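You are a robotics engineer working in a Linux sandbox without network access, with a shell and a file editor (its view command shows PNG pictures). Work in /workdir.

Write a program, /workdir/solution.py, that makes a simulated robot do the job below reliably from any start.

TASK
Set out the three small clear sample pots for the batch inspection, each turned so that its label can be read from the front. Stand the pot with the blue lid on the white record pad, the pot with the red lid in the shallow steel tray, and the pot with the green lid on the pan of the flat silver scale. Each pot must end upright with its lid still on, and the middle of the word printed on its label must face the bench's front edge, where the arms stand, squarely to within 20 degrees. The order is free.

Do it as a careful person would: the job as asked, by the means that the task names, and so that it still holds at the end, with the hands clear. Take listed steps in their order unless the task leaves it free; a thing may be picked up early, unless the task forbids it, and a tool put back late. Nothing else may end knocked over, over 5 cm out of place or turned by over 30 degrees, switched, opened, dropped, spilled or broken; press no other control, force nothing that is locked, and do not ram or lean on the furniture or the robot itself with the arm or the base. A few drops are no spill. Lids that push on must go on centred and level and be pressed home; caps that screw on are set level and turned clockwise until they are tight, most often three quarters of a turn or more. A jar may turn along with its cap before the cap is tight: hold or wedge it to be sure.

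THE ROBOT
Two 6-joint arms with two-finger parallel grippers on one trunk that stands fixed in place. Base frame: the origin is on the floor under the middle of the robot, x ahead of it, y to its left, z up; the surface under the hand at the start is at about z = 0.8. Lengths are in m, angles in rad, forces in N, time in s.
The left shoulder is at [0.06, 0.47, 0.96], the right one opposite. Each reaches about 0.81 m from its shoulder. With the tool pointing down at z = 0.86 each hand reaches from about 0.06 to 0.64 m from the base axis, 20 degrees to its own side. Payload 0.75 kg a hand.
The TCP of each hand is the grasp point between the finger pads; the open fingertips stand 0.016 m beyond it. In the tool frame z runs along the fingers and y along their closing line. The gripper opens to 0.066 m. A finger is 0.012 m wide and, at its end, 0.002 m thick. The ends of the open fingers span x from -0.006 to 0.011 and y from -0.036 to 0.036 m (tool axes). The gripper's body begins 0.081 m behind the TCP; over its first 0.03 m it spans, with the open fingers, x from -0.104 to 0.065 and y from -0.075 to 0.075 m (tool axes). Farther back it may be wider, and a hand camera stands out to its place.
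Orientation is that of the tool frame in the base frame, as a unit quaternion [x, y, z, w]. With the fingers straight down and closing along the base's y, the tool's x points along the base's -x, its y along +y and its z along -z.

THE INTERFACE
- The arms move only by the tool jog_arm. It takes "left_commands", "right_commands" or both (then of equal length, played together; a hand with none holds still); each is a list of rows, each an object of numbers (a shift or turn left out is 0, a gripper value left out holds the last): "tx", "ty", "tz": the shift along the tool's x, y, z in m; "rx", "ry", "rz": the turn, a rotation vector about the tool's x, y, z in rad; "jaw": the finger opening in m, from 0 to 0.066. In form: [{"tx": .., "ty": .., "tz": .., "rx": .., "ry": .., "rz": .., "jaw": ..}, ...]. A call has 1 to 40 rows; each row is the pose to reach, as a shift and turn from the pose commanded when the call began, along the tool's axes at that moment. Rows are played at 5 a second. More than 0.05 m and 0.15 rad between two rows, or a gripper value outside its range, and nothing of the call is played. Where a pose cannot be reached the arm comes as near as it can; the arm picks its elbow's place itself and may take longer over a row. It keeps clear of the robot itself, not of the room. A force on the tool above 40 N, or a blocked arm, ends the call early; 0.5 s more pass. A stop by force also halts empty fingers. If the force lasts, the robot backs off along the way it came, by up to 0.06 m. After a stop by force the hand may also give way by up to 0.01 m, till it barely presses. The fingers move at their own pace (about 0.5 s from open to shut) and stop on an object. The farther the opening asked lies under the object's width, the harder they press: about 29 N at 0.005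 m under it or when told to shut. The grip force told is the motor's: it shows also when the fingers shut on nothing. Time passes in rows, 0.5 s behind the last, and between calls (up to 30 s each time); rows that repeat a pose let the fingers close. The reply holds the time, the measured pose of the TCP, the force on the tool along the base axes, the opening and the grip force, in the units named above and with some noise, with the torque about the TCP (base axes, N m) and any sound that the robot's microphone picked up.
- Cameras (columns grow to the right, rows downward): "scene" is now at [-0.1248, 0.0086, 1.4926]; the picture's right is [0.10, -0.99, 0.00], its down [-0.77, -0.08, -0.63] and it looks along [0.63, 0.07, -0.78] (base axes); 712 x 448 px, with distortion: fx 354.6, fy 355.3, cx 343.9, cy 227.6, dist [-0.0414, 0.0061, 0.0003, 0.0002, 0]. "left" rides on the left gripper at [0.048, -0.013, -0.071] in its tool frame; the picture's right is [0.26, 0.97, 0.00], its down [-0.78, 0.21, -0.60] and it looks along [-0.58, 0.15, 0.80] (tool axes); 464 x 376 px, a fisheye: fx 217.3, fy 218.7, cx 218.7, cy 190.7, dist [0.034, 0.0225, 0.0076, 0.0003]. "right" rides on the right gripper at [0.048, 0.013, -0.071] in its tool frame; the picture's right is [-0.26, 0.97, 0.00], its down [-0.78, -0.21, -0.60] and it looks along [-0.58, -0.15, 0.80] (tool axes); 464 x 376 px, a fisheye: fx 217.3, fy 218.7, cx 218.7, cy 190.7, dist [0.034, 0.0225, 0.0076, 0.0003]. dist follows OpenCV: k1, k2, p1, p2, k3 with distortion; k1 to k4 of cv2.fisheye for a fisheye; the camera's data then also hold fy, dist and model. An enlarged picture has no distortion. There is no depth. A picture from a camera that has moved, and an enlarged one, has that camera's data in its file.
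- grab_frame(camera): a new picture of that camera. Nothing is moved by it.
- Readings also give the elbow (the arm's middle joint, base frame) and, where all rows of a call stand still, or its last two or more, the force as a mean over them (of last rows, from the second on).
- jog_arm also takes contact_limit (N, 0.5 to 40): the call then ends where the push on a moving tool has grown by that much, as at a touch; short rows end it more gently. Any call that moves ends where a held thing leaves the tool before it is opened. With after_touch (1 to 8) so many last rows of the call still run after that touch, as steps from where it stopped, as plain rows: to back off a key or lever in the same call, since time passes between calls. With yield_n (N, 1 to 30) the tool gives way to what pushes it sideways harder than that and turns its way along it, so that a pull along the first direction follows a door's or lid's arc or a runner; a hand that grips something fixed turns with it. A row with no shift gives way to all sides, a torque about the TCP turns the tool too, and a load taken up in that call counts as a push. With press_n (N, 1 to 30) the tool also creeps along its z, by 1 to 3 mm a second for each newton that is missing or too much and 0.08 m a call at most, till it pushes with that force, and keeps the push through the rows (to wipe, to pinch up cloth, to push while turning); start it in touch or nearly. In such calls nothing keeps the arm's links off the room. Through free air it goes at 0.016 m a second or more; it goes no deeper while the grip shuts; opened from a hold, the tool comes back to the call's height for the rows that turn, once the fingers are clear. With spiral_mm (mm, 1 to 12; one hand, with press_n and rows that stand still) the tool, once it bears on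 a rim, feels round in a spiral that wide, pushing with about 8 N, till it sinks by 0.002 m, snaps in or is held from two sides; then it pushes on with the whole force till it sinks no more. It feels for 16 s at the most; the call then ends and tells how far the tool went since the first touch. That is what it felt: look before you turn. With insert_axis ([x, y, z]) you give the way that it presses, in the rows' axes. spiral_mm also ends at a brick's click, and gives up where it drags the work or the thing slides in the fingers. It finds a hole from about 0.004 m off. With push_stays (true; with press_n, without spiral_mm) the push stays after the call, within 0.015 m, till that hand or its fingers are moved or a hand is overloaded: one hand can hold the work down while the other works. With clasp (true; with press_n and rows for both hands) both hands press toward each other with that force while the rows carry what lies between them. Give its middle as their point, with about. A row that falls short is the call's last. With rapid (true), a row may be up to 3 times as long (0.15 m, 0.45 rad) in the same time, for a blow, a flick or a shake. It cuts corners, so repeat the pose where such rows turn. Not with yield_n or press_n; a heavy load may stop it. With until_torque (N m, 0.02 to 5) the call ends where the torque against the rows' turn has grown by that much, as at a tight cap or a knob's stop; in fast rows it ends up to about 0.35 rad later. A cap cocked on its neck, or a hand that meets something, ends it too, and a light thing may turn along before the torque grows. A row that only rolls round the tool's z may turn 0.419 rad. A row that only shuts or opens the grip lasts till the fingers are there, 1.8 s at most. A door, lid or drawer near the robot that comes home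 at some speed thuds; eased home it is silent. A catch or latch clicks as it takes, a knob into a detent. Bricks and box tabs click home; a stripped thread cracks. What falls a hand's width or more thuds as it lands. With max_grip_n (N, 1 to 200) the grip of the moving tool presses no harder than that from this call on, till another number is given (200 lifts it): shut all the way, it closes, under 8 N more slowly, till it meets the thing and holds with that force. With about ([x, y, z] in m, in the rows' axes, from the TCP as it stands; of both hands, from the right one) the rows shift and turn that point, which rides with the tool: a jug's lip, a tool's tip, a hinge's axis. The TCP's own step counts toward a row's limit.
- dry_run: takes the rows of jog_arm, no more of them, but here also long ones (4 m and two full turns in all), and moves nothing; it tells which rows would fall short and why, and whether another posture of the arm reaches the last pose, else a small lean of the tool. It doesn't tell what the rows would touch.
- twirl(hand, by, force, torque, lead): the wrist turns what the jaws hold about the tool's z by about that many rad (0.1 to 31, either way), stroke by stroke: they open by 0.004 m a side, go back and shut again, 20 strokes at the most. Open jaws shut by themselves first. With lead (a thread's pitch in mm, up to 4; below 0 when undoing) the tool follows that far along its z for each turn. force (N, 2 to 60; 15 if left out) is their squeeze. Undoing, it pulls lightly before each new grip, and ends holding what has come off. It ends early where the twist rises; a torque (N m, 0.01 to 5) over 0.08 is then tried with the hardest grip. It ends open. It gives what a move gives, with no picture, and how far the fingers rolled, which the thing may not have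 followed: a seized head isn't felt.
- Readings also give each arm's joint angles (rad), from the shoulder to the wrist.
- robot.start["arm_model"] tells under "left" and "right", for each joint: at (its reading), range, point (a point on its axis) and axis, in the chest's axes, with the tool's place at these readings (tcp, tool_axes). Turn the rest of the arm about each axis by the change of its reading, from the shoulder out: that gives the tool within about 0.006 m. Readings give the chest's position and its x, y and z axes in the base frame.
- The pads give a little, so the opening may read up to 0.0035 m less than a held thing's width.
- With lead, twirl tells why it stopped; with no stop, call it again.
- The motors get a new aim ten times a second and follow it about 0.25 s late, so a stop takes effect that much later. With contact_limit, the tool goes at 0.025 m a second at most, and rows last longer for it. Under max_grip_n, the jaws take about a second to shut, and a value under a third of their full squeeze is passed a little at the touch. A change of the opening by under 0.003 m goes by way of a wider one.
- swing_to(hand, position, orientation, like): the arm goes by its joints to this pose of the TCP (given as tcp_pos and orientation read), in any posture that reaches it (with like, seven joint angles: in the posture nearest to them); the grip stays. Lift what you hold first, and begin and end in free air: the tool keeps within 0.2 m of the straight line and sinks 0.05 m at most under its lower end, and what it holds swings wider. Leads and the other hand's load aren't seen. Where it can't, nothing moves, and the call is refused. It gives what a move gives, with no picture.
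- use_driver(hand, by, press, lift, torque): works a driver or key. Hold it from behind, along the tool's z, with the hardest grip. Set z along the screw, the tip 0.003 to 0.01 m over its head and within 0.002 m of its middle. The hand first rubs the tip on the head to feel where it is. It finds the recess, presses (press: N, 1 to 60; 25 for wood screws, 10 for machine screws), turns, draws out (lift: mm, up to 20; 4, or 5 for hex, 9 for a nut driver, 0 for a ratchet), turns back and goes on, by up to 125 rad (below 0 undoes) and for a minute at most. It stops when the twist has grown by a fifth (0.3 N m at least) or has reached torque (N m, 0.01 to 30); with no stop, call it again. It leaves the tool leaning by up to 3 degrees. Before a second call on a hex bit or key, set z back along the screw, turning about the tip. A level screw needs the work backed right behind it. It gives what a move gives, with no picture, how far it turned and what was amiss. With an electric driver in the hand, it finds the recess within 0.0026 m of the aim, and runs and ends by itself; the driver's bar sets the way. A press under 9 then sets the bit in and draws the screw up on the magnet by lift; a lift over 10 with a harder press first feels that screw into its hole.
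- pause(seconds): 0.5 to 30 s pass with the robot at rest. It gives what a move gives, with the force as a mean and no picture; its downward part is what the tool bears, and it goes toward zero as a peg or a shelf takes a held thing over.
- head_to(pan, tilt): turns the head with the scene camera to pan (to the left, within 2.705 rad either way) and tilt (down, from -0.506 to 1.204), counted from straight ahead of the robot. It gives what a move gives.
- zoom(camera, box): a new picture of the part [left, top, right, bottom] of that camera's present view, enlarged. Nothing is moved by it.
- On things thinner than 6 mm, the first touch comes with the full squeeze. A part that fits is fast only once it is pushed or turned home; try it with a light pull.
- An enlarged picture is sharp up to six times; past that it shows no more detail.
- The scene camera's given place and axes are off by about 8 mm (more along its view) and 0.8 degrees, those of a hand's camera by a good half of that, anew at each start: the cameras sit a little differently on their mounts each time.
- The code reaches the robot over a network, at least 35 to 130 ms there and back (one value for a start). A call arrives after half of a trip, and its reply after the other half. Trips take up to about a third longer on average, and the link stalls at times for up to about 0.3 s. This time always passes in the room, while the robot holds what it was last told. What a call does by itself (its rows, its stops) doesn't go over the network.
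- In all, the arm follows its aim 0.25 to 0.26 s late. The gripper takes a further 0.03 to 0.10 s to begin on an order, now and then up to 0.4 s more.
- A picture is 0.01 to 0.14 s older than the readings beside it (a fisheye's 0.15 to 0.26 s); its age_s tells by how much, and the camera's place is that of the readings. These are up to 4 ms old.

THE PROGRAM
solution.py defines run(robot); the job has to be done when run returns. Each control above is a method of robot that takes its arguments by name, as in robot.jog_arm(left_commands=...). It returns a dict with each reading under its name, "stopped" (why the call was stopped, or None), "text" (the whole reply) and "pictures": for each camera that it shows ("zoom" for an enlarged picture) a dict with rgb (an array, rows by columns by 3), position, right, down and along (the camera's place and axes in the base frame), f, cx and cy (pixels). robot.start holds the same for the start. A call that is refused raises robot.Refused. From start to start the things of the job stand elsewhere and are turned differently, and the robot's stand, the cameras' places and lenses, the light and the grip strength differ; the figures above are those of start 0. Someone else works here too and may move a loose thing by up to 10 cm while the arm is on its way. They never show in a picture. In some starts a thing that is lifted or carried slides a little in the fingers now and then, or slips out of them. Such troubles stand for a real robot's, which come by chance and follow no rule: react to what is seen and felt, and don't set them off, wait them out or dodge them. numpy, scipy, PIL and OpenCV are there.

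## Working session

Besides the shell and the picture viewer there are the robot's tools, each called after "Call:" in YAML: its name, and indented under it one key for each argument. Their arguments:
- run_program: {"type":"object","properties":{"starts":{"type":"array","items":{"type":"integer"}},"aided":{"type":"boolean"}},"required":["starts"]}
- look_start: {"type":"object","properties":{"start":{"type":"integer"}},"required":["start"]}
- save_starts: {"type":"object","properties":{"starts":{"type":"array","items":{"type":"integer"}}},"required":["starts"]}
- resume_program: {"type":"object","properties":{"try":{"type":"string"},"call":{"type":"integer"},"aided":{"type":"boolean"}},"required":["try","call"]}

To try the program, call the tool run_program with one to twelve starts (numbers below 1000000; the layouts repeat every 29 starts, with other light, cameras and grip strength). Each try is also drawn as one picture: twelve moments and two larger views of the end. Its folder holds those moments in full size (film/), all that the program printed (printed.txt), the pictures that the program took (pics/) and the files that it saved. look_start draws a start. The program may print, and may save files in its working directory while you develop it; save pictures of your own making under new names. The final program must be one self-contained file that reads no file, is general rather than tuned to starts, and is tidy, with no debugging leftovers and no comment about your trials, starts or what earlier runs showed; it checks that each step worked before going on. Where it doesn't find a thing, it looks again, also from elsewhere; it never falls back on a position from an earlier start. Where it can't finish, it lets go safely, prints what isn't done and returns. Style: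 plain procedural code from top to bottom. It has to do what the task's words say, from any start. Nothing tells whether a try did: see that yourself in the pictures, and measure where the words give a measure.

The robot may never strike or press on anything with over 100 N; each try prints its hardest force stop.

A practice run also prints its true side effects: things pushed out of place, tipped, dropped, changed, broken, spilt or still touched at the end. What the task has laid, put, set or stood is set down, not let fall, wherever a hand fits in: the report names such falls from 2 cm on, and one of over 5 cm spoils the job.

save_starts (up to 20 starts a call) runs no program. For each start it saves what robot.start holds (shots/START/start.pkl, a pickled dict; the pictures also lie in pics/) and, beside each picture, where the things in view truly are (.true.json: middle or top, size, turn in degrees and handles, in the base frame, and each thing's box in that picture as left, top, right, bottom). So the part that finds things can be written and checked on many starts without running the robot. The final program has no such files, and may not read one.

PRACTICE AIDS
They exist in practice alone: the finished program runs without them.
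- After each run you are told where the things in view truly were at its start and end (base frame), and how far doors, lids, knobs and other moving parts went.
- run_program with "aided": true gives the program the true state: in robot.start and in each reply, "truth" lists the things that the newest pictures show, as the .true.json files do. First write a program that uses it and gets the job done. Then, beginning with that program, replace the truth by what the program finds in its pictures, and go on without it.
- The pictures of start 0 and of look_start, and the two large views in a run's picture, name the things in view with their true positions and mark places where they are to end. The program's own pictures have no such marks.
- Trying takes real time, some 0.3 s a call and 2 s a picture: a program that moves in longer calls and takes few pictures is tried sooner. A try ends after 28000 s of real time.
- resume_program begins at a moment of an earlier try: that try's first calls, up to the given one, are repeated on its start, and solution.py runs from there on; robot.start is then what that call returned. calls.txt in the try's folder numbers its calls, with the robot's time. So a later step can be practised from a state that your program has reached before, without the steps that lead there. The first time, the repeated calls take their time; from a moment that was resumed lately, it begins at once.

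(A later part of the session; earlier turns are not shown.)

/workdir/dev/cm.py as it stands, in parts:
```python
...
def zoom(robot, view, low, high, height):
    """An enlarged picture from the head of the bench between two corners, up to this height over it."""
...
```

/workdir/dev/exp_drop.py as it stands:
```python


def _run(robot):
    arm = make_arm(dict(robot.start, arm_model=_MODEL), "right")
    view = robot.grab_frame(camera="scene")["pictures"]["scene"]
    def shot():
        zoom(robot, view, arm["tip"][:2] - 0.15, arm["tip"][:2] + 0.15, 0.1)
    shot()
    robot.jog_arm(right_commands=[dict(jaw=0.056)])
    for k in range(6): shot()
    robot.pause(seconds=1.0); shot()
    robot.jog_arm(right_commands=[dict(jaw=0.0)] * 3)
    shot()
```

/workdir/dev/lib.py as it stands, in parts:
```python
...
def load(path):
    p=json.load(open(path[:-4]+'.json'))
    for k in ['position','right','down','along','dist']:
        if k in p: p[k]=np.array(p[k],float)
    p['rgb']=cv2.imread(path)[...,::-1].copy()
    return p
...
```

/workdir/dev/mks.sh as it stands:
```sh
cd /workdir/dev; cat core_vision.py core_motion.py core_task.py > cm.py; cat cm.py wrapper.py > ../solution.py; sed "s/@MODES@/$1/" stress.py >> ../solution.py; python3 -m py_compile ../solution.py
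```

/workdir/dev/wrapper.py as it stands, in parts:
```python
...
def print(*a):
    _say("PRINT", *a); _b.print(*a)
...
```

Call:
resume_program:
  try: "013_start307"
  call: 64

```text
start 307: the program ran to its end; ended at 96 s after 13 calls; force stops 0; side effects: none; picture: runs/014_start307/film.png
truly, at the start (base frame, m): retain pot middle [0.48, 0.15, 0.841], turned -35.0 degrees; batch record pad middle [0.283, 0.263, 0.804], turned 48.0 degrees; reject pot middle [0.52, -0.04, 0.841], turned -145.0 degrees; steel tray middle [0.285, -0.059, 0.809], turned -91.0 degrees; quality sample pot middle [0.575, -0.157, 0.841], turned -35.0 degrees; check scale pan top [0.388, -0.26, 0.818], turned -90.0 degrees; blue pot lid middle [0.48, 0.15, 0.879], turned -35.0 degrees; red pot lid middle [0.52, -0.04, 0.879], turned -145.0 degrees; green capped syringe middle [0.575, 0.17, 0.837], turned -90.0 degrees; grey capped syringe middle [0.575, 0.195, 0.837], turned -90.0 degrees; check scale middle [0.37, -0.26, 0.809], turned -90.0 degrees; blue sample rack middle [0.575, 0.22, 0.817], turned -90.0 degrees; check scale tare button middle [0.284, -0.315, 0.819], slid to -0.0 (shut 0.0, open 0.002); green pot lid middle [0.575, -0.157, 0.879], turned -35.0 degrees
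truly, at the end (base frame, m): retain pot middle [0.285, 0.269, 0.849], turned -88.0 degrees; batch record pad middle [0.284, 0.262, 0.804], turned 48.0 degrees; reject pot middle [0.523, -0.041, 0.841], turned -145.0 degrees; steel tray middle [0.285, -0.059, 0.809], turned -91.0 degrees; quality sample pot middle [0.575, -0.157, 0.841], turned -35.0 degrees; check scale pan top [0.388, -0.26, 0.818], turned -90.0 degrees; red pot lid middle [0.523, -0.041, 0.879], turned -145.0 degrees; green pot lid middle [0.575, -0.157, 0.879], turned -35.0 degrees; green capped syringe middle [0.575, 0.17, 0.837], turned -90.0 degrees; syringe middle [0.733, -0.158, 0.884], turned -90.0 degrees; grey capped syringe middle [0.575, 0.195, 0.837], turned -90.0 degrees; syringe middle [0.743, -0.175, 0.884], turned -90.0 degrees; syringe middle [0.753, -0.158, 0.884], turned -90.0 degrees; syringe middle [0.733, -0.192, 0.884], turned -90.0 degrees; syringe middle [0.763, -0.175, 0.884], turned -90.0 degrees; syringe middle [0.753, -0.192, 0.884], turned -90.0 degrees
truly, parts that move: check scale tare button slides from 0 (shut) to 2 (open) mm: -0 at the start, -0 to -0 on the way, -0 at the end; green start button slides from 0 (shut) to 4 (open) mm: -0 at the start, -0 to -0 on the way, -0 at the end; leak tester lid turns from 0 (shut) to 105 (open) degrees: -0 at the start, -0 to -0 on the way, -0 at the end; row lifter switch turns from -45 (shut) to 45 (open) degrees: 45 at the start, 45 to 45 on the way, 45 at the end; red emergency stop button slides from 0 (shut) to 7 (open) mm: 0 at the start, 0 to 0 on the way, 0 at the end; nest stops switch turns from -45 (shut) to 45 (open) degrees: -45 at the start, -45 to -45 on the way, -45 at the end; blue reset button slides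 from 0 (shut) to 4 (open) mm: -0 at the start, -0 to -0 on the way, -0 at the end; front conveyor belt slides from -1 (shut) to 1 (open) mm: 0 at the start, 0 to 0 on the way, 0 at the end
transfers: 0
```

```bash
cd /workdir/dev; python3 - <<'EOF'
import pickle
L=pickle.load(open('/workdir/runs/013_start307/log.pkl','rb'))
rows=L[65][1]['right_commands']
open('exp_drop.py','w').write('''

_ROWS = %r
def _run(robot):
    view = robot.grab_frame(camera="scene")["pictures"]["scene"]
    def shot():
        zoom(robot, view, np.array([0.25,-0.3]), np.array([0.65,0.1]), 0.1)
    shot()
    print(robot.jog_arm(right_commands=_ROWS[:-1])["text"][:60])
    for k in range(6): shot()
    robot.pause(seconds=1.0); shot()
    robot.jog_arm(right_commands=[dict(jaw=0.0)] * 3)
    shot()
''' % rows)
for r in rows: print({k:round(v,3) for k,v in r.items()})
EOF
cat cm.py wrapper.py exp_drop.py > ../solution.py; python3 -m py_compile ../solution.py
```

```text
{'tx': 0.007, 'ty': 0.0, 'tz': 0.004, 'rx': -0.003, 'ry': 0.013, 'rz': -0.007}
{'tx': 0.011, 'ty': 0.004, 'tz': 0.002, 'rx': -0.013, 'ry': 0.014, 'rz': -0.027}
{'tx': 0.017, 'ty': 0.009, 'tz': -0.0, 'rx': -0.028, 'ry': 0.015, 'rz': -0.058}
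{'tx': 0.025, 'ty': 0.016, 'tz': -0.004, 'rx': -0.049, 'ry': 0.016, 'rz': -0.099}
{'tx': 0.035, 'ty': 0.024, 'tz': -0.008, 'rx': -0.073, 'ry': 0.017, 'rz': -0.149}
{'tx': 0.046, 'ty': 0.034, 'tz': -0.013, 'rx': -0.1, 'ry': 0.018, 'rz': -0.205}
{'tx': 0.058, 'ty': 0.044, 'tz': -0.018, 'rx': -0.131, 'ry': 0.019, 'rz': -0.267}
{'tx': 0.071, 'ty': 0.056, 'tz': -0.024, 'rx': -0.163, 'ry': 0.02, 'rz': -0.332}
{'tx': 0.085, 'ty': 0.067, 'tz': -0.03, 'rx': -0.197, 'ry': 0.022, 'rz': -0.4}
{'tx': 0.098, 'ty': 0.079, 'tz': -0.036, 'rx': -0.231, 'ry': 0.023, 'rz': -0.468, 'jaw': 0.056}
{'tx': 0.111, 'ty': 0.09, 'tz': -0.042, 'rx': -0.264, 'ry': 0.023, 'rz': -0.536, 'jaw': 0.056}
{'tx': 0.124, 'ty': 0.101, 'tz': -0.048, 'rx': -0.297, 'ry': 0.024, 'rz': -0.601, 'jaw': 0.056}
{'tx': 0.124, 'ty': 0.101, 'tz': -0.048, 'rx': -0.297, 'ry': 0.024, 'rz': -0.601, 'jaw': 0.0}
```

Call:
resume_program:
  try: "013_start307"
  call: 64

```text
start 307: the program ran to its end; ended at 97 s after 13 calls; force stops 0; side effects: reject pot tipped; picture: runs/015_start307/film.png
truly, at the start (base frame, m): retain pot middle [0.48, 0.15, 0.841], turned -35.0 degrees; batch record pad middle [0.283, 0.263, 0.804], turned 48.0 degrees; reject pot middle [0.52, -0.04, 0.841], turned -145.0 degrees; steel tray middle [0.285, -0.059, 0.809], turned -91.0 degrees; quality sample pot middle [0.575, -0.157, 0.841], turned -35.0 degrees; check scale pan top [0.388, -0.26, 0.818], turned -90.0 degrees; blue pot lid middle [0.48, 0.15, 0.879], turned -35.0 degrees; red pot lid middle [0.52, -0.04, 0.879], turned -145.0 degrees; green capped syringe middle [0.575, 0.17, 0.837], turned -90.0 degrees; grey capped syringe middle [0.575, 0.195, 0.837], turned -90.0 degrees; check scale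 middle [0.37, -0.26, 0.809], turned -90.0 degrees; blue sample rack middle [0.575, 0.22, 0.817], turned -90.0 degrees; check scale tare button middle [0.284, -0.315, 0.819], slid to -0.0 (shut 0.0, open 0.002); green pot lid middle [0.575, -0.157, 0.879], turned -35.0 degrees
truly, at the end (base frame, m): retain pot middle [0.285, 0.269, 0.849], turned -88.0 degrees; batch record pad middle [0.284, 0.262, 0.804], turned 48.0 degrees; reject pot middle [0.429, -0.142, 0.852], turned 128.0 degrees; steel tray middle [0.285, -0.059, 0.809], turned -91.0 degrees; quality sample pot middle [0.575, -0.157, 0.841], turned -35.0 degrees; check scale pan top [0.388, -0.26, 0.818], turned -90.0 degrees; red pot lid middle [0.429, -0.159, 0.818], turned 128.0 degrees; check scale middle [0.37, -0.26, 0.809], turned -90.0 degrees; green pot lid middle [0.575, -0.157, 0.879], turned -35.0 degrees; blue pot lid middle [0.285, 0.269, 0.887], turned -88.0 degrees; check scale tare button middle [0.284, -0.315, 0.819], slid to -0.0 (shut 0.0, open 0.002); green capped syringe middle [0.575, 0.17, 0.837], turned -90.0 degrees; grey capped syringe middle [0.575, 0.195, 0.837], turned -90.0 degrees; blue sample rack middle [0.575, 0.22, 0.817], turned -90.0 degrees; pre-inked stamp middle [0.435, 0.67, 0.833], turned -84.0 degrees; green start button middle [0.53, 0.618, 0.86], slid to -0.0 (shut 0.0, open 0.004)
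truly, parts that move: check scale tare button slides from 0 (shut) to 2 (open) mm: -0 at the start, -0 to -0 on the way, -0 at the end; green start button slides from 0 (shut) to 4 (open) mm: -0 at the start, -0 to -0 on the way, -0 at the end
t: 93.1
left_tcp_pos: [0.253, 0.4702, 1.0825]
left_orientati
transfers: 0
```

```bash
cd /workdir; ls runs/015_start307/pics | grep zoom.png | tr '\n' ' '; python3 - <<'EOF'
import glob,cv2,numpy as np
fs=sorted(glob.glob('runs/015_start307/pics/*zoom.png'))[-9:]
ims=[cv2.resize(cv2.imread(f),(400,300)) for f in fs]
while len(ims)<9: ims.append(ims[0]*0)
cv2.imwrite('dev/m1.png',np.vstack([np.hstack(ims[i:i+3]) for i in (0,3,6)]))
EOF
tail -14 runs/015_start307/calls.txt | tr '\n' ';'
```

```text
081_zoom.png 083_zoom.png 084_zoom.png 085_zoom.png 086_zoom.png 087_zoom.png 088_zoom.png 091_zoom.png 093_zoom.png 64 89.9 s jog_arm;65 90.0 s grab_frame;66 90.1 s zoom;67 93.1 s jog_arm;68 93.2 s zoom;69 93.3 s zoom;70 93.4 s zoom;71 93.5 s zoom;72 93.6 s zoom;73 93.7 s zoom;74 95.3 s pause;75 95.4 s zoom;76 97.0 s jog_arm;77 97.1 s zoom;
```

View /workdir/dev/m1.png

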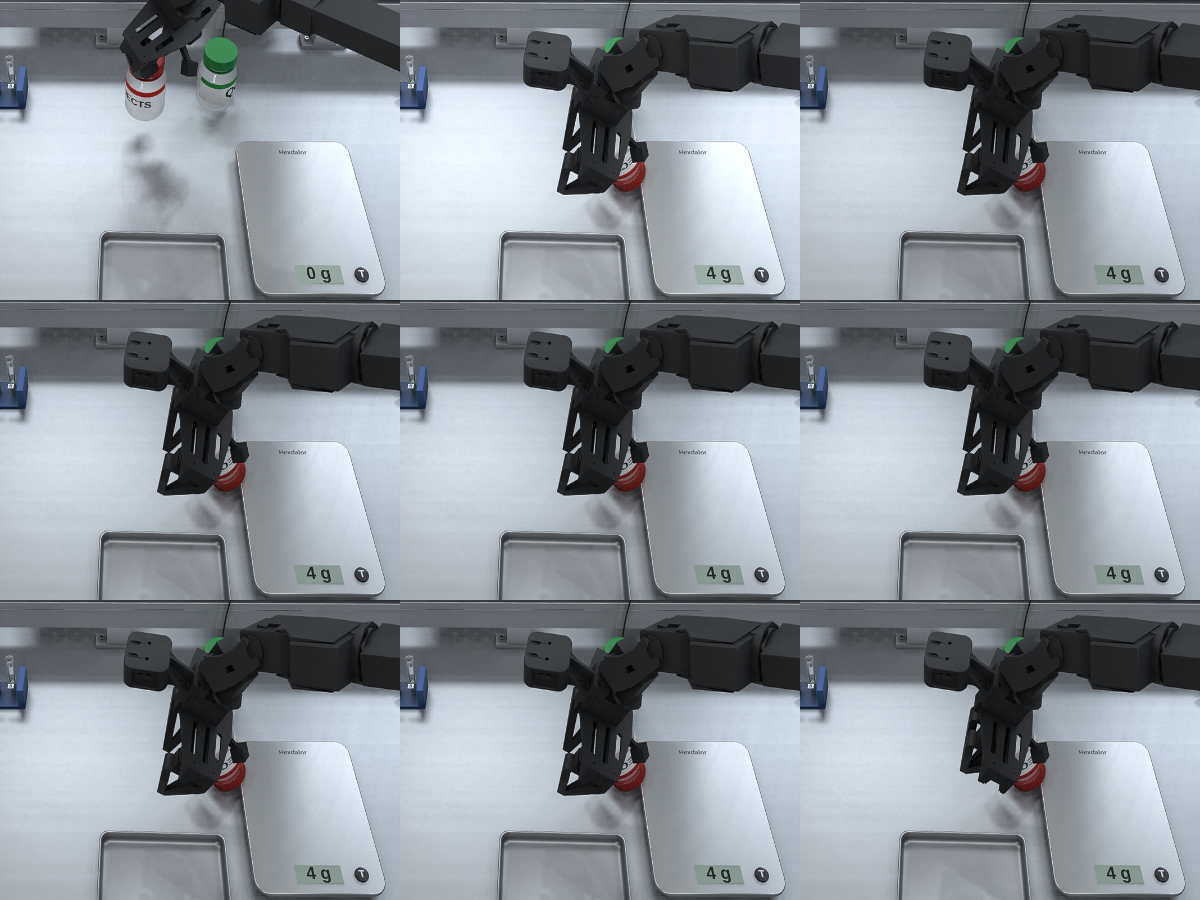

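```bash
cd /workdir/dev; sh mks.sh places
```

```text
(no output)
```

Call:
run_program:
  starts: [300,302,304,306,308,309]

```text
start 300: the program ran to its end; ended at 213 s after 142 calls; force stops 0; side effects: none; picture: runs/016_start300/film.png
truly, at the start (base frame, m): retain pot middle [0.48, 0.15, 0.841], turned -35.0 degrees; batch record pad middle [0.338, 0.12, 0.804], turned 101.0 degrees; reject pot middle [0.52, -0.04, 0.841], turned -145.0 degrees; steel tray middle [0.358, -0.098, 0.809], turned -5.0 degrees; quality sample pot middle [0.575, -0.157, 0.841], turned -35.0 degrees; check scale pan top [0.388, -0.26, 0.818], turned -90.0 degrees; blue pot lid middle [0.48, 0.15, 0.879], turned -35.0 degrees; red pot lid middle [0.52, -0.04, 0.879], turned -145.0 degrees; check scale middle [0.37, -0.26, 0.809], turned -90.0 degrees; check scale tare button middle [0.284, -0.315, 0.819], slid to -0.0 (shut 0.0, open 0.002); green capped syringe middle [0.575, 0.17, 0.837], turned -90.0 degrees; grey capped syringe middle [0.575, 0.195, 0.837], turned -90.0 degrees; blue sample rack middle [0.575, 0.22, 0.817], turned -90.0 degrees; green pot lid middle [0.575, -0.157, 0.879], turned -35.0 degrees
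truly, at the end (base frame, m): retain pot middle [0.338, 0.116, 0.849], turned -90.0 degrees; batch record pad middle [0.338, 0.12, 0.804], turned 101.0 degrees; reject pot middle [0.354, -0.093, 0.845], turned -89.0 degrees; steel tray middle [0.358, -0.098, 0.809], turned -5.0 degrees; quality sample pot middle [0.389, -0.257, 0.859], turned -89.0 degrees; check scale pan top [0.388, -0.26, 0.818], turned -90.0 degrees; row lifter switch middle [0.312, -0.695, 0.888], turned to 45.0 degrees (shut -45.0, open 45.0); check scale tare button middle [0.284, -0.315, 0.819], slid to -0.0 (shut 0.0, open 0.002); green pot lid middle [0.389, -0.257, 0.897], turned -89.0 degrees; red emergency stop button middle [0.407, -0.695, 0.907], slid to 0.0 (shut 0.0, open 0.007); check scale middle [0.37, -0.26, 0.809], turned -90.0 degrees; nest stops switch middle [0.312, -0.785, 0.888], turned to -45.0 degrees (shut -45.0, open 45.0); pre-inked stamp middle [0.435, 0.67, 0.833], turned -84.0 degrees; green start button middle [0.53, 0.618, 0.86], slid to -0.0 (shut 0.0, open 0.004); blue reset button middle [0.405, -0.785, 0.885], slid to -0.0 (shut 0.0, open 0.004); blue pot lid middle [0.338, 0.116, 0.887], turned -90.0 degrees
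truly, parts that move: check scale tare button slides from 0 (shut) to 2 (open) mm: -0 at the start, -0 to -0 on the way, -0 at the end; leak tester lid turns from 0 (shut) to 105 (open) degrees: -0 at the start, -0 to -0 on the way, -0 at the end; row lifter switch turns from -45 (shut) to 45 (open) degrees: 45 at the start, 45 to 45 on the way, 45 at the end; red emergency stop button slides from 0 (shut) to 7 (open) mm: 0 at the start, 0 to 0 on the way, 0 at the end; nest stops switch turns from -45 (shut) to 45 (open) degrees: -45 at the start, -45 to -45 on the way, -45 at the end; blue reset button slides from 0 (shut) to 4 (open) mm: -0 at the start, -0 to -0 on the way, -0 at the end; green start button slides from 0 (shut) to 4 (open) mm: -0 at the start, -0 to -0 on the way, -0 at the end
stress mode places
transfers: 6

start 302: the program ran to its end; ended at 199 s after 141 calls; force stops 0; side effects: none; picture: runs/016_start302/film.png
truly, at the start (base frame, m): retain pot middle [0.53, 0.2, 0.841], turned -35.0 degrees; batch record pad middle [0.321, 0.205, 0.804], turned -94.0 degrees; reject pot middle [0.57, 0.01, 0.841], turned -145.0 degrees; steel tray middle [0.355, -0.011, 0.809], turned 118.0 degrees; quality sample pot middle [0.625, -0.107, 0.841], turned -35.0 degrees; check scale pan top [0.438, -0.21, 0.818], turned -90.0 degrees; blue pot lid middle [0.53, 0.2, 0.879], turned -35.0 degrees; red pot lid middle [0.57, 0.01, 0.879], turned -145.0 degrees; green capped syringe middle [0.625, 0.22, 0.837], turned -90.0 degrees; grey capped syringe middle [0.625, 0.245, 0.837], turned -90.0 degrees; check scale tare button middle [0.334, -0.265, 0.819], slid to -0.0 (shut 0.0, open 0.002); check scale middle [0.42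, -0.21, 0.809], turned -90.0 degrees; blue sample rack middle [0.625, 0.27, 0.817], turned -90.0 degrees; green pot lid middle [0.625, -0.107, 0.879], turned -35.0 degrees
truly, at the end (base frame, m): retain pot middle [0.32, 0.199, 0.849], turned -89.0 degrees; batch record pad middle [0.321, 0.205, 0.804], turned -94.0 degrees; reject pot middle [0.342, -0.003, 0.845], turned -86.0 degrees; steel tray middle [0.355, -0.011, 0.809], turned 118.0 degrees; quality sample pot middle [0.438, -0.209, 0.859], turned -89.0 degrees; check scale pan top [0.438, -0.21, 0.818], turned -90.0 degrees; row lifter switch middle [0.362, -0.645, 0.888], turned to 45.0 degrees (shut -45.0, open 45.0); red emergency stop button middle [0.457, -0.645, 0.907], slid to 0.0 (shut 0.0, open 0.007); blue pot lid middle [0.32, 0.199, 0.887], turned -89.0 degrees; check scale tare button middle [0.334, -0.265, 0.819], slid to -0.0 (shut 0.0, open 0.002); nest stops switch middle [0.362, -0.735, 0.888], turned to -45.0 degrees (shut -45.0, open 45.0); green pot lid middle [0.438, -0.209, 0.897], turned -89.0 degrees; blue reset button middle [0.455, -0.735, 0.885], slid to -0.0 (shut 0.0, open 0.004); check scale middle [0.42, -0.21, 0.809], turned -90.0 degrees; front belt switch middle [0.362, -0.825, 0.888], turned to 0.0 degrees (shut -50.0, open 50.0); pre-inked stamp middle [0.485, 0.72, 0.833], turned -84.0 degrees
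truly, parts that move: check scale tare button slides from 0 (shut) to 2 (open) mm: -0 at the start, -0 to -0 on the way, -0 at the end; green start button slides from 0 (shut) to 4 (open) mm: -0 at the start, -0 to -0 on the way, -0 at the end; row lifter switch turns from -45 (shut) to 45 (open) degrees: 45 at the start, 45 to 45 on the way, 45 at the end; red emergency stop button slides from 0 (shut) to 7 (open) mm: 0 at the start, 0 to 0 on the way, 0 at the end; nest stops switch turns from -45 (shut) to 45 (open) degrees: -45 at the start, -45 to -45 on the way, -45 at the end; front belt switch turns from -50 (shut) to 50 (open) degrees: 0 at the start, 0 to 0 on the way, 0 at the end; blue reset button slides from 0 (shut) to 4 (open) mm: -0 at the start, -0 to -0 on the way, -0 at the end
stress mode places
transfers: 6

start 304: the program ran to its end; ended at 201 s after 132 calls; force stops 0; side effects: none; picture: runs/016_start304/film.png
truly, at the start (base frame, m): retain pot middle [0.48, 0.15, 0.841], turned -35.0 degrees; batch record pad middle [0.409, 0.291, 0.804], turned 35.0 degrees; reject pot middle [0.52, -0.04, 0.841], turned -145.0 degrees; steel tray middle [0.299, -0.067, 0.809], turned -5.0 degrees; quality sample pot middle [0.575, -0.157, 0.841], turned -35.0 degrees; check scale pan top [0.388, -0.26, 0.818], turned -90.0 degrees; blue pot lid middle [0.48, 0.15, 0.879], turned -35.0 degrees; check scale middle [0.37, -0.26, 0.809], turned -90.0 degrees; check scale tare button middle [0.284, -0.315, 0.819], slid to -0.0 (shut 0.0, open 0.002); green pot lid middle [0.575, -0.157, 0.879], turned -35.0 degrees; red pot lid middle [0.52, -0.04, 0.879], turned -145.0 degrees; green capped syringe middle [0.575, 0.17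, 0.837], turned -90.0 degrees; grey capped syringe middle [0.575, 0.195, 0.837], turned -90.0 degrees; blue sample rack middle [0.575, 0.22, 0.817], turned -90.0 degrees
truly, at the end (base frame, m): retain pot middle [0.409, 0.294, 0.849], turned -90.0 degrees; batch record pad middle [0.409, 0.29, 0.804], turned 36.0 degrees; reject pot middle [0.303, -0.065, 0.845], turned -91.0 degrees; steel tray middle [0.299, -0.067, 0.809], turned -5.0 degrees; quality sample pot middle [0.386, -0.26, 0.859], turned -90.0 degrees; check scale pan top [0.388, -0.26, 0.818], turned -90.0 degrees; row lifter switch middle [0.312, -0.695, 0.888], turned to 45.0 degrees (shut -45.0, open 45.0); blue pot lid middle [0.409, 0.294, 0.887], turned -90.0 degrees; check scale tare button middle [0.284, -0.315, 0.819], slid to -0.0 (shut 0.0, open 0.002); green pot lid middle [0.386, -0.26, 0.897], turned -90.0 degrees; red emergency stop button middle [0.407, -0.695, 0.907], slid to 0.0 (shut 0.0, open 0.007); check scale middle [0.37, -0.26, 0.809], turned -90.0 degrees; nest stops switch middle [0.312, -0.785, 0.888], turned to -45.0 degrees (shut -45.0, open 45.0); pre-inked stamp middle [0.435, 0.67, 0.833], turned -84.0 degrees; green start button middle [0.53, 0.618, 0.86], slid to -0.0 (shut 0.0, open 0.004); blue reset button middle [0.405, -0.785, 0.885], slid to -0.0 (shut 0.0, open 0.004)
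truly, parts that move: check scale tare button slides from 0 (shut) to 2 (open) mm: -0 at the start, -0 to -0 on the way, -0 at the end; green start button slides from 0 (shut) to 4 (open) mm: -0 at the start, -0 to -0 on the way, -0 at the end; leak tester lid turns from 0 (shut) to 105 (open) degrees: -0 at the start, -0 to -0 on the way, -0 at the end; row lifter switch turns from -45 (shut) to 45 (open) degrees: 45 at the start, 45 to 45 on the way, 45 at the end; red emergency stop button slides from 0 (shut) to 7 (open) mm: 0 at the start, 0 to 0 on the way, 0 at the end; blue reset button slides from 0 (shut) to 4 (open) mm: -0 at the start, -0 to -0 on the way, -0 at the end; nest stops switch turns from -45 (shut) to 45 (open) degrees: -45 at the start, -45 to -45 on the way, -45 at the end; front conveyor belt slides from -1 (shut) to 1 (open) mm: 0 at the start, 0 to 0 on the way, 0 at the end
stress mode places
transfers: 6

start 306: the program ran to its end; ended at 200 s after 134 calls; force stops 0; side effects: none; picture: runs/016_start306/film.png
truly, at the start (base frame, m): retain pot middle [0.48, 0.1, 0.841], turned -35.0 degrees; batch record pad middle [0.308, 0.082, 0.804], turned -100.0 degrees; reject pot middle [0.52, -0.09, 0.841], turned -145.0 degrees; steel tray middle [0.32, -0.107, 0.809], turned -159.0 degrees; quality sample pot middle [0.575, -0.207, 0.841], turned -35.0 degrees; check scale pan top [0.388, -0.31, 0.818], turned -90.0 degrees; blue pot lid middle [0.48, 0.1, 0.879], turned -35.0 degrees; check scale middle [0.37, -0.31, 0.809], turned -90.0 degrees; check scale tare button middle [0.284, -0.365, 0.819], slid to -0.0 (shut 0.0, open 0.002); green pot lid middle [0.575, -0.207, 0.879], turned -35.0 degrees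; red pot lid middle [0.52, -0.09, 0.879], turned -145.0 degrees; green capped syringe middle [0.575, 0.12, 0.837], turned -90.0 degrees; grey capped syringe middle [0.575, 0.145, 0.837], turned -90.0 degrees; blue sample rack middle [0.575, 0.17, 0.817], turned -90.0 degrees
truly, at the end (base frame, m): retain pot middle [0.306, 0.077, 0.849], turned -91.0 degrees; batch record pad middle [0.308, 0.082, 0.804], turned -100.0 degrees; reject pot middle [0.316, -0.108, 0.845], turned -91.0 degrees; steel tray middle [0.32, -0.107, 0.809], turned -159.0 degrees; quality sample pot middle [0.388, -0.313, 0.859], turned -90.0 degrees; check scale pan top [0.388, -0.31, 0.818], turned -90.0 degrees; green pot lid middle [0.388, -0.313, 0.897], turned -90.0 degrees; check scale tare button middle [0.284, -0.365, 0.819], slid to -0.0 (shut 0.0, open 0.002); check scale middle [0.37, -0.31, 0.809], turned -90.0 degrees; row lifter switch middle [0.312, -0.745, 0.888], turned to 45.0 degrees (shut -45.0, open 45.0); pre-inked stamp middle [0.435, 0.62, 0.833], turned -84.0 degrees; red emergency stop button middle [0.407, -0.745, 0.907], slid to 0.0 (shut 0.0, open 0.007); green start button middle [0.53, 0.568, 0.86], slid to -0.0 (shut 0.0, open 0.004); leak tester lid middle [0.576, 0.64, 0.914], turned to -0.0 degrees (shut 0.0, open 105.0); nest stops switch middle [0.312, -0.835, 0.888], turned to -45.0 degrees (shut -45.0, open 45.0); red pot lid middle [0.316, -0.108, 0.883], turned -91.0 degrees
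truly, parts that move: check scale tare button slides from 0 (shut) to 2 (open) mm: -0 at the start, -0 to -0 on the way, -0 at the end; green start button slides from 0 (shut) to 4 (open) mm: -0 at the start, -0 to -0 on the way, -0 at the end; leak tester lid turns from 0 (shut) to 105 (open) degrees: -0 at the start, -0 to -0 on the way, -0 at the end; row lifter switch turns from -45 (shut) to 45 (open) degrees: 45 at the start, 45 to 45 on the way, 45 at the end; red emergency stop button slides from 0 (shut) to 7 (open) mm: 0 at the start, 0 to 0 on the way, 0 at the end; nest stops switch turns from -45 (shut) to 45 (open) degrees: -45 at the start, -45 to -45 on the way, -45 at the end; blue reset button slides from 0 (shut) to 4 (open) mm: -0 at the start, -0 to -0 on the way, -0 at the end
stress mode places
transfers: 6

start 308: the program ran to its end; ended at 210 s after 139 calls; force stops 0; side effects: none; picture: runs/016_start308/film.png
truly, at the start (base frame, m): retain pot middle [0.53, 0.15, 0.841], turned -35.0 degrees; batch record pad middle [0.393, 0.28, 0.804], turned -167.0 degrees; reject pot middle [0.57, -0.04, 0.841], turned -145.0 degrees; steel tray middle [0.399, 0.016, 0.809], turned -76.0 degrees; quality sample pot middle [0.625, -0.157, 0.841], turned -35.0 degrees; check scale pan top [0.438, -0.26, 0.818], turned -90.0 degrees; blue pot lid middle [0.53, 0.15, 0.879], turned -35.0 degrees; red pot lid middle [0.57, -0.04, 0.879], turned -145.0 degrees; check scale tare button middle [0.334, -0.315, 0.819], slid to -0.0 (shut 0.0, open 0.002); check scale middle [0.42, -0.26, 0.809], turned -90.0 degrees; green capped syringe middle [0.625, 0.17, 0.837], turned -90.0 degrees; grey capped syringe middle [0.625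, 0.195, 0.837], turned -90.0 degrees; blue sample rack middle [0.625, 0.22, 0.817], turned -90.0 degrees; green pot lid middle [0.625, -0.157, 0.879], turned -35.0 degrees
truly, at the end (base frame, m): retain pot middle [0.393, 0.274, 0.849], turned -89.0 degrees; batch record pad middle [0.394, 0.279, 0.804], turned -167.0 degrees; reject pot middle [0.396, 0.016, 0.845], turned -91.0 degrees; steel tray middle [0.399, 0.016, 0.809], turned -77.0 degrees; quality sample pot middle [0.437, -0.257, 0.859], turned -90.0 degrees; check scale pan top [0.438, -0.26, 0.818], turned -90.0 degrees; blue pot lid middle [0.393, 0.274, 0.887], turned -89.0 degrees; row lifter switch middle [0.362, -0.695, 0.888], turned to 45.0 degrees (shut -45.0, open 45.0); check scale tare button middle [0.334, -0.315, 0.819], slid to -0.0 (shut 0.0, open 0.002); green pot lid middle [0.437, -0.257, 0.897], turned -90.0 degrees; red emergency stop button middle [0.457, -0.695, 0.907], slid to 0.0 (shut 0.0, open 0.007); check scale middle [0.42, -0.26, 0.809], turned -90.0 degrees; nest stops switch middle [0.362, -0.785, 0.888], turned to -45.0 degrees (shut -45.0, open 45.0); pre-inked stamp middle [0.485, 0.67, 0.833], turned -84.0 degrees; green start button middle [0.58, 0.618, 0.86], slid to -0.0 (shut 0.0, open 0.004)
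truly, parts that move: check scale tare button slides from 0 (shut) to 2 (open) mm: -0 at the start, -0 to -0 on the way, -0 at the end; row lifter switch turns from -45 (shut) to 45 (open) degrees: 45 at the start, 45 to 45 on the way, 45 at the end; nest stops switch turns from -45 (shut) to 45 (open) degrees: -45 at the start, -45 to -45 on the way, -45 at the end; red emergency stop button slides from 0 (shut) to 7 (open) mm: 0 at the start, 0 to 0 on the way, 0 at the end; green start button slides from 0 (shut) to 4 (open) mm: -0 at the start, -0 to -0 on the way, -0 at the end; front conveyor belt slides from -1 (shut) to 1 (open) mm: 0 at the start, 0 to 0 on the way, 0 at the end
stress mode places
transfers: 6

start 309: the program ran to its end; ended at 194 s after 141 calls; force stops 0; side effects: none; picture: runs/016_start309/film.png
truly, at the start (base frame, m): retain pot middle [0.48, 0.2, 0.841], turned -35.0 degrees; batch record pad middle [0.304, 0.199, 0.804], turned 13.0 degrees; reject pot middle [0.52, 0.01, 0.841], turned -145.0 degrees; steel tray middle [0.323, -0.026, 0.809], turned -165.0 degrees; quality sample pot middle [0.575, -0.107, 0.841], turned -35.0 degrees; check scale pan top [0.388, -0.21, 0.818], turned -90.0 degrees; blue pot lid middle [0.48, 0.2, 0.879], turned -35.0 degrees; red pot lid middle [0.52, 0.01, 0.879], turned -145.0 degrees; check scale middle [0.37, -0.21, 0.809], turned -90.0 degrees; green capped syringe middle [0.575, 0.22, 0.837], turned -90.0 degrees; grey capped syringe middle [0.575, 0.245, 0.837], turned -90.0 degrees; check scale tare button middle [0.284, -0.265, 0.819], slid to -0.0 (shut 0.0, open 0.002); blue sample rack middle [0.575, 0.27, 0.817], turned -90.0 degrees; green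 pot lid middle [0.575, -0.107, 0.879], turned -35.0 degrees; front left syringe nest middle [0.826, 0.124, 0.906], turned -90.0 degrees
truly, at the end (base frame, m): retain pot middle [0.308, 0.197, 0.849], turned -90.0 degrees; batch record pad middle [0.305, 0.197, 0.804], turned 14.0 degrees; reject pot middle [0.314, -0.031, 0.845], turned -94.0 degrees; steel tray middle [0.323, -0.026, 0.809], turned -165.0 degrees; quality sample pot middle [0.389, -0.213, 0.859], turned -90.0 degrees; check scale pan top [0.388, -0.21, 0.818], turned -90.0 degrees; row lifter switch middle [0.312, -0.645, 0.888], turned to 45.0 degrees (shut -45.0, open 45.0); red emergency stop button middle [0.407, -0.645, 0.907], slid to 0.0 (shut 0.0, open 0.007); check scale tare button middle [0.284, -0.265, 0.819], slid to -0.0 (shut 0.0, open 0.002); nest stops switch middle [0.312, -0.735, 0.888], turned to -45.0 degrees (shut -45.0, open 45.0); green pot lid middle [0.389, -0.213, 0.897], turned -90.0 degrees; blue pot lid middle [0.308, 0.197, 0.887], turned -90.0 degrees; blue reset button middle [0.405, -0.735, 0.885], slid to -0.0 (shut 0.0, open 0.004); check scale middle [0.37, -0.21, 0.809], turned -90.0 degrees; pre-inked stamp middle [0.435, 0.72, 0.833], turned -84.0 degrees; green start button middle [0.53, 0.668, 0.86], slid to -0.0 (shut 0.0, open 0.004)
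truly, parts that move: check scale tare button slides from 0 (shut) to 2 (open) mm: -0 at the start, -0 to -0 on the way, -0 at the end; green start button slides from 0 (shut) to 4 (open) mm: -0 at the start, -0 to -0 on the way, -0 at the end; row lifter switch turns from -45 (shut) to 45 (open) degrees: 45 at the start, 45 to 45 on the way, 45 at the end; red emergency stop button slides from 0 (shut) to 7 (open) mm: 0 at the start, 0 to 0 on the way, 0 at the end; nest stops switch turns from -45 (shut) to 45 (open) degrees: -45 at the start, -45 to -45 on the way, -45 at the end; blue reset button slides from 0 (shut) to 4 (open) mm: -0 at the start, -0 to -0 on the way, -0 at the end; front belt switch turns from -50 (shut) to 50 (open) degrees: 0 at the start, 0 to 0 on the way, 0 at the end; front conveyor belt slides from -1 (shut) to 1 (open) mm: 0 at the start, 0 to 0 on the way, 0 at the end
stress mode places
transfers: 6
```

```bash
cd /workdir; python3 dev/rep.py runs/016_start3* | grep -c -i "none\|fail"; python3 dev/rep.py runs/016_start3* | grep -i "none\|fail" | cut -c1-200; cd dev; sh mks.sh pots
```

```text
0
```

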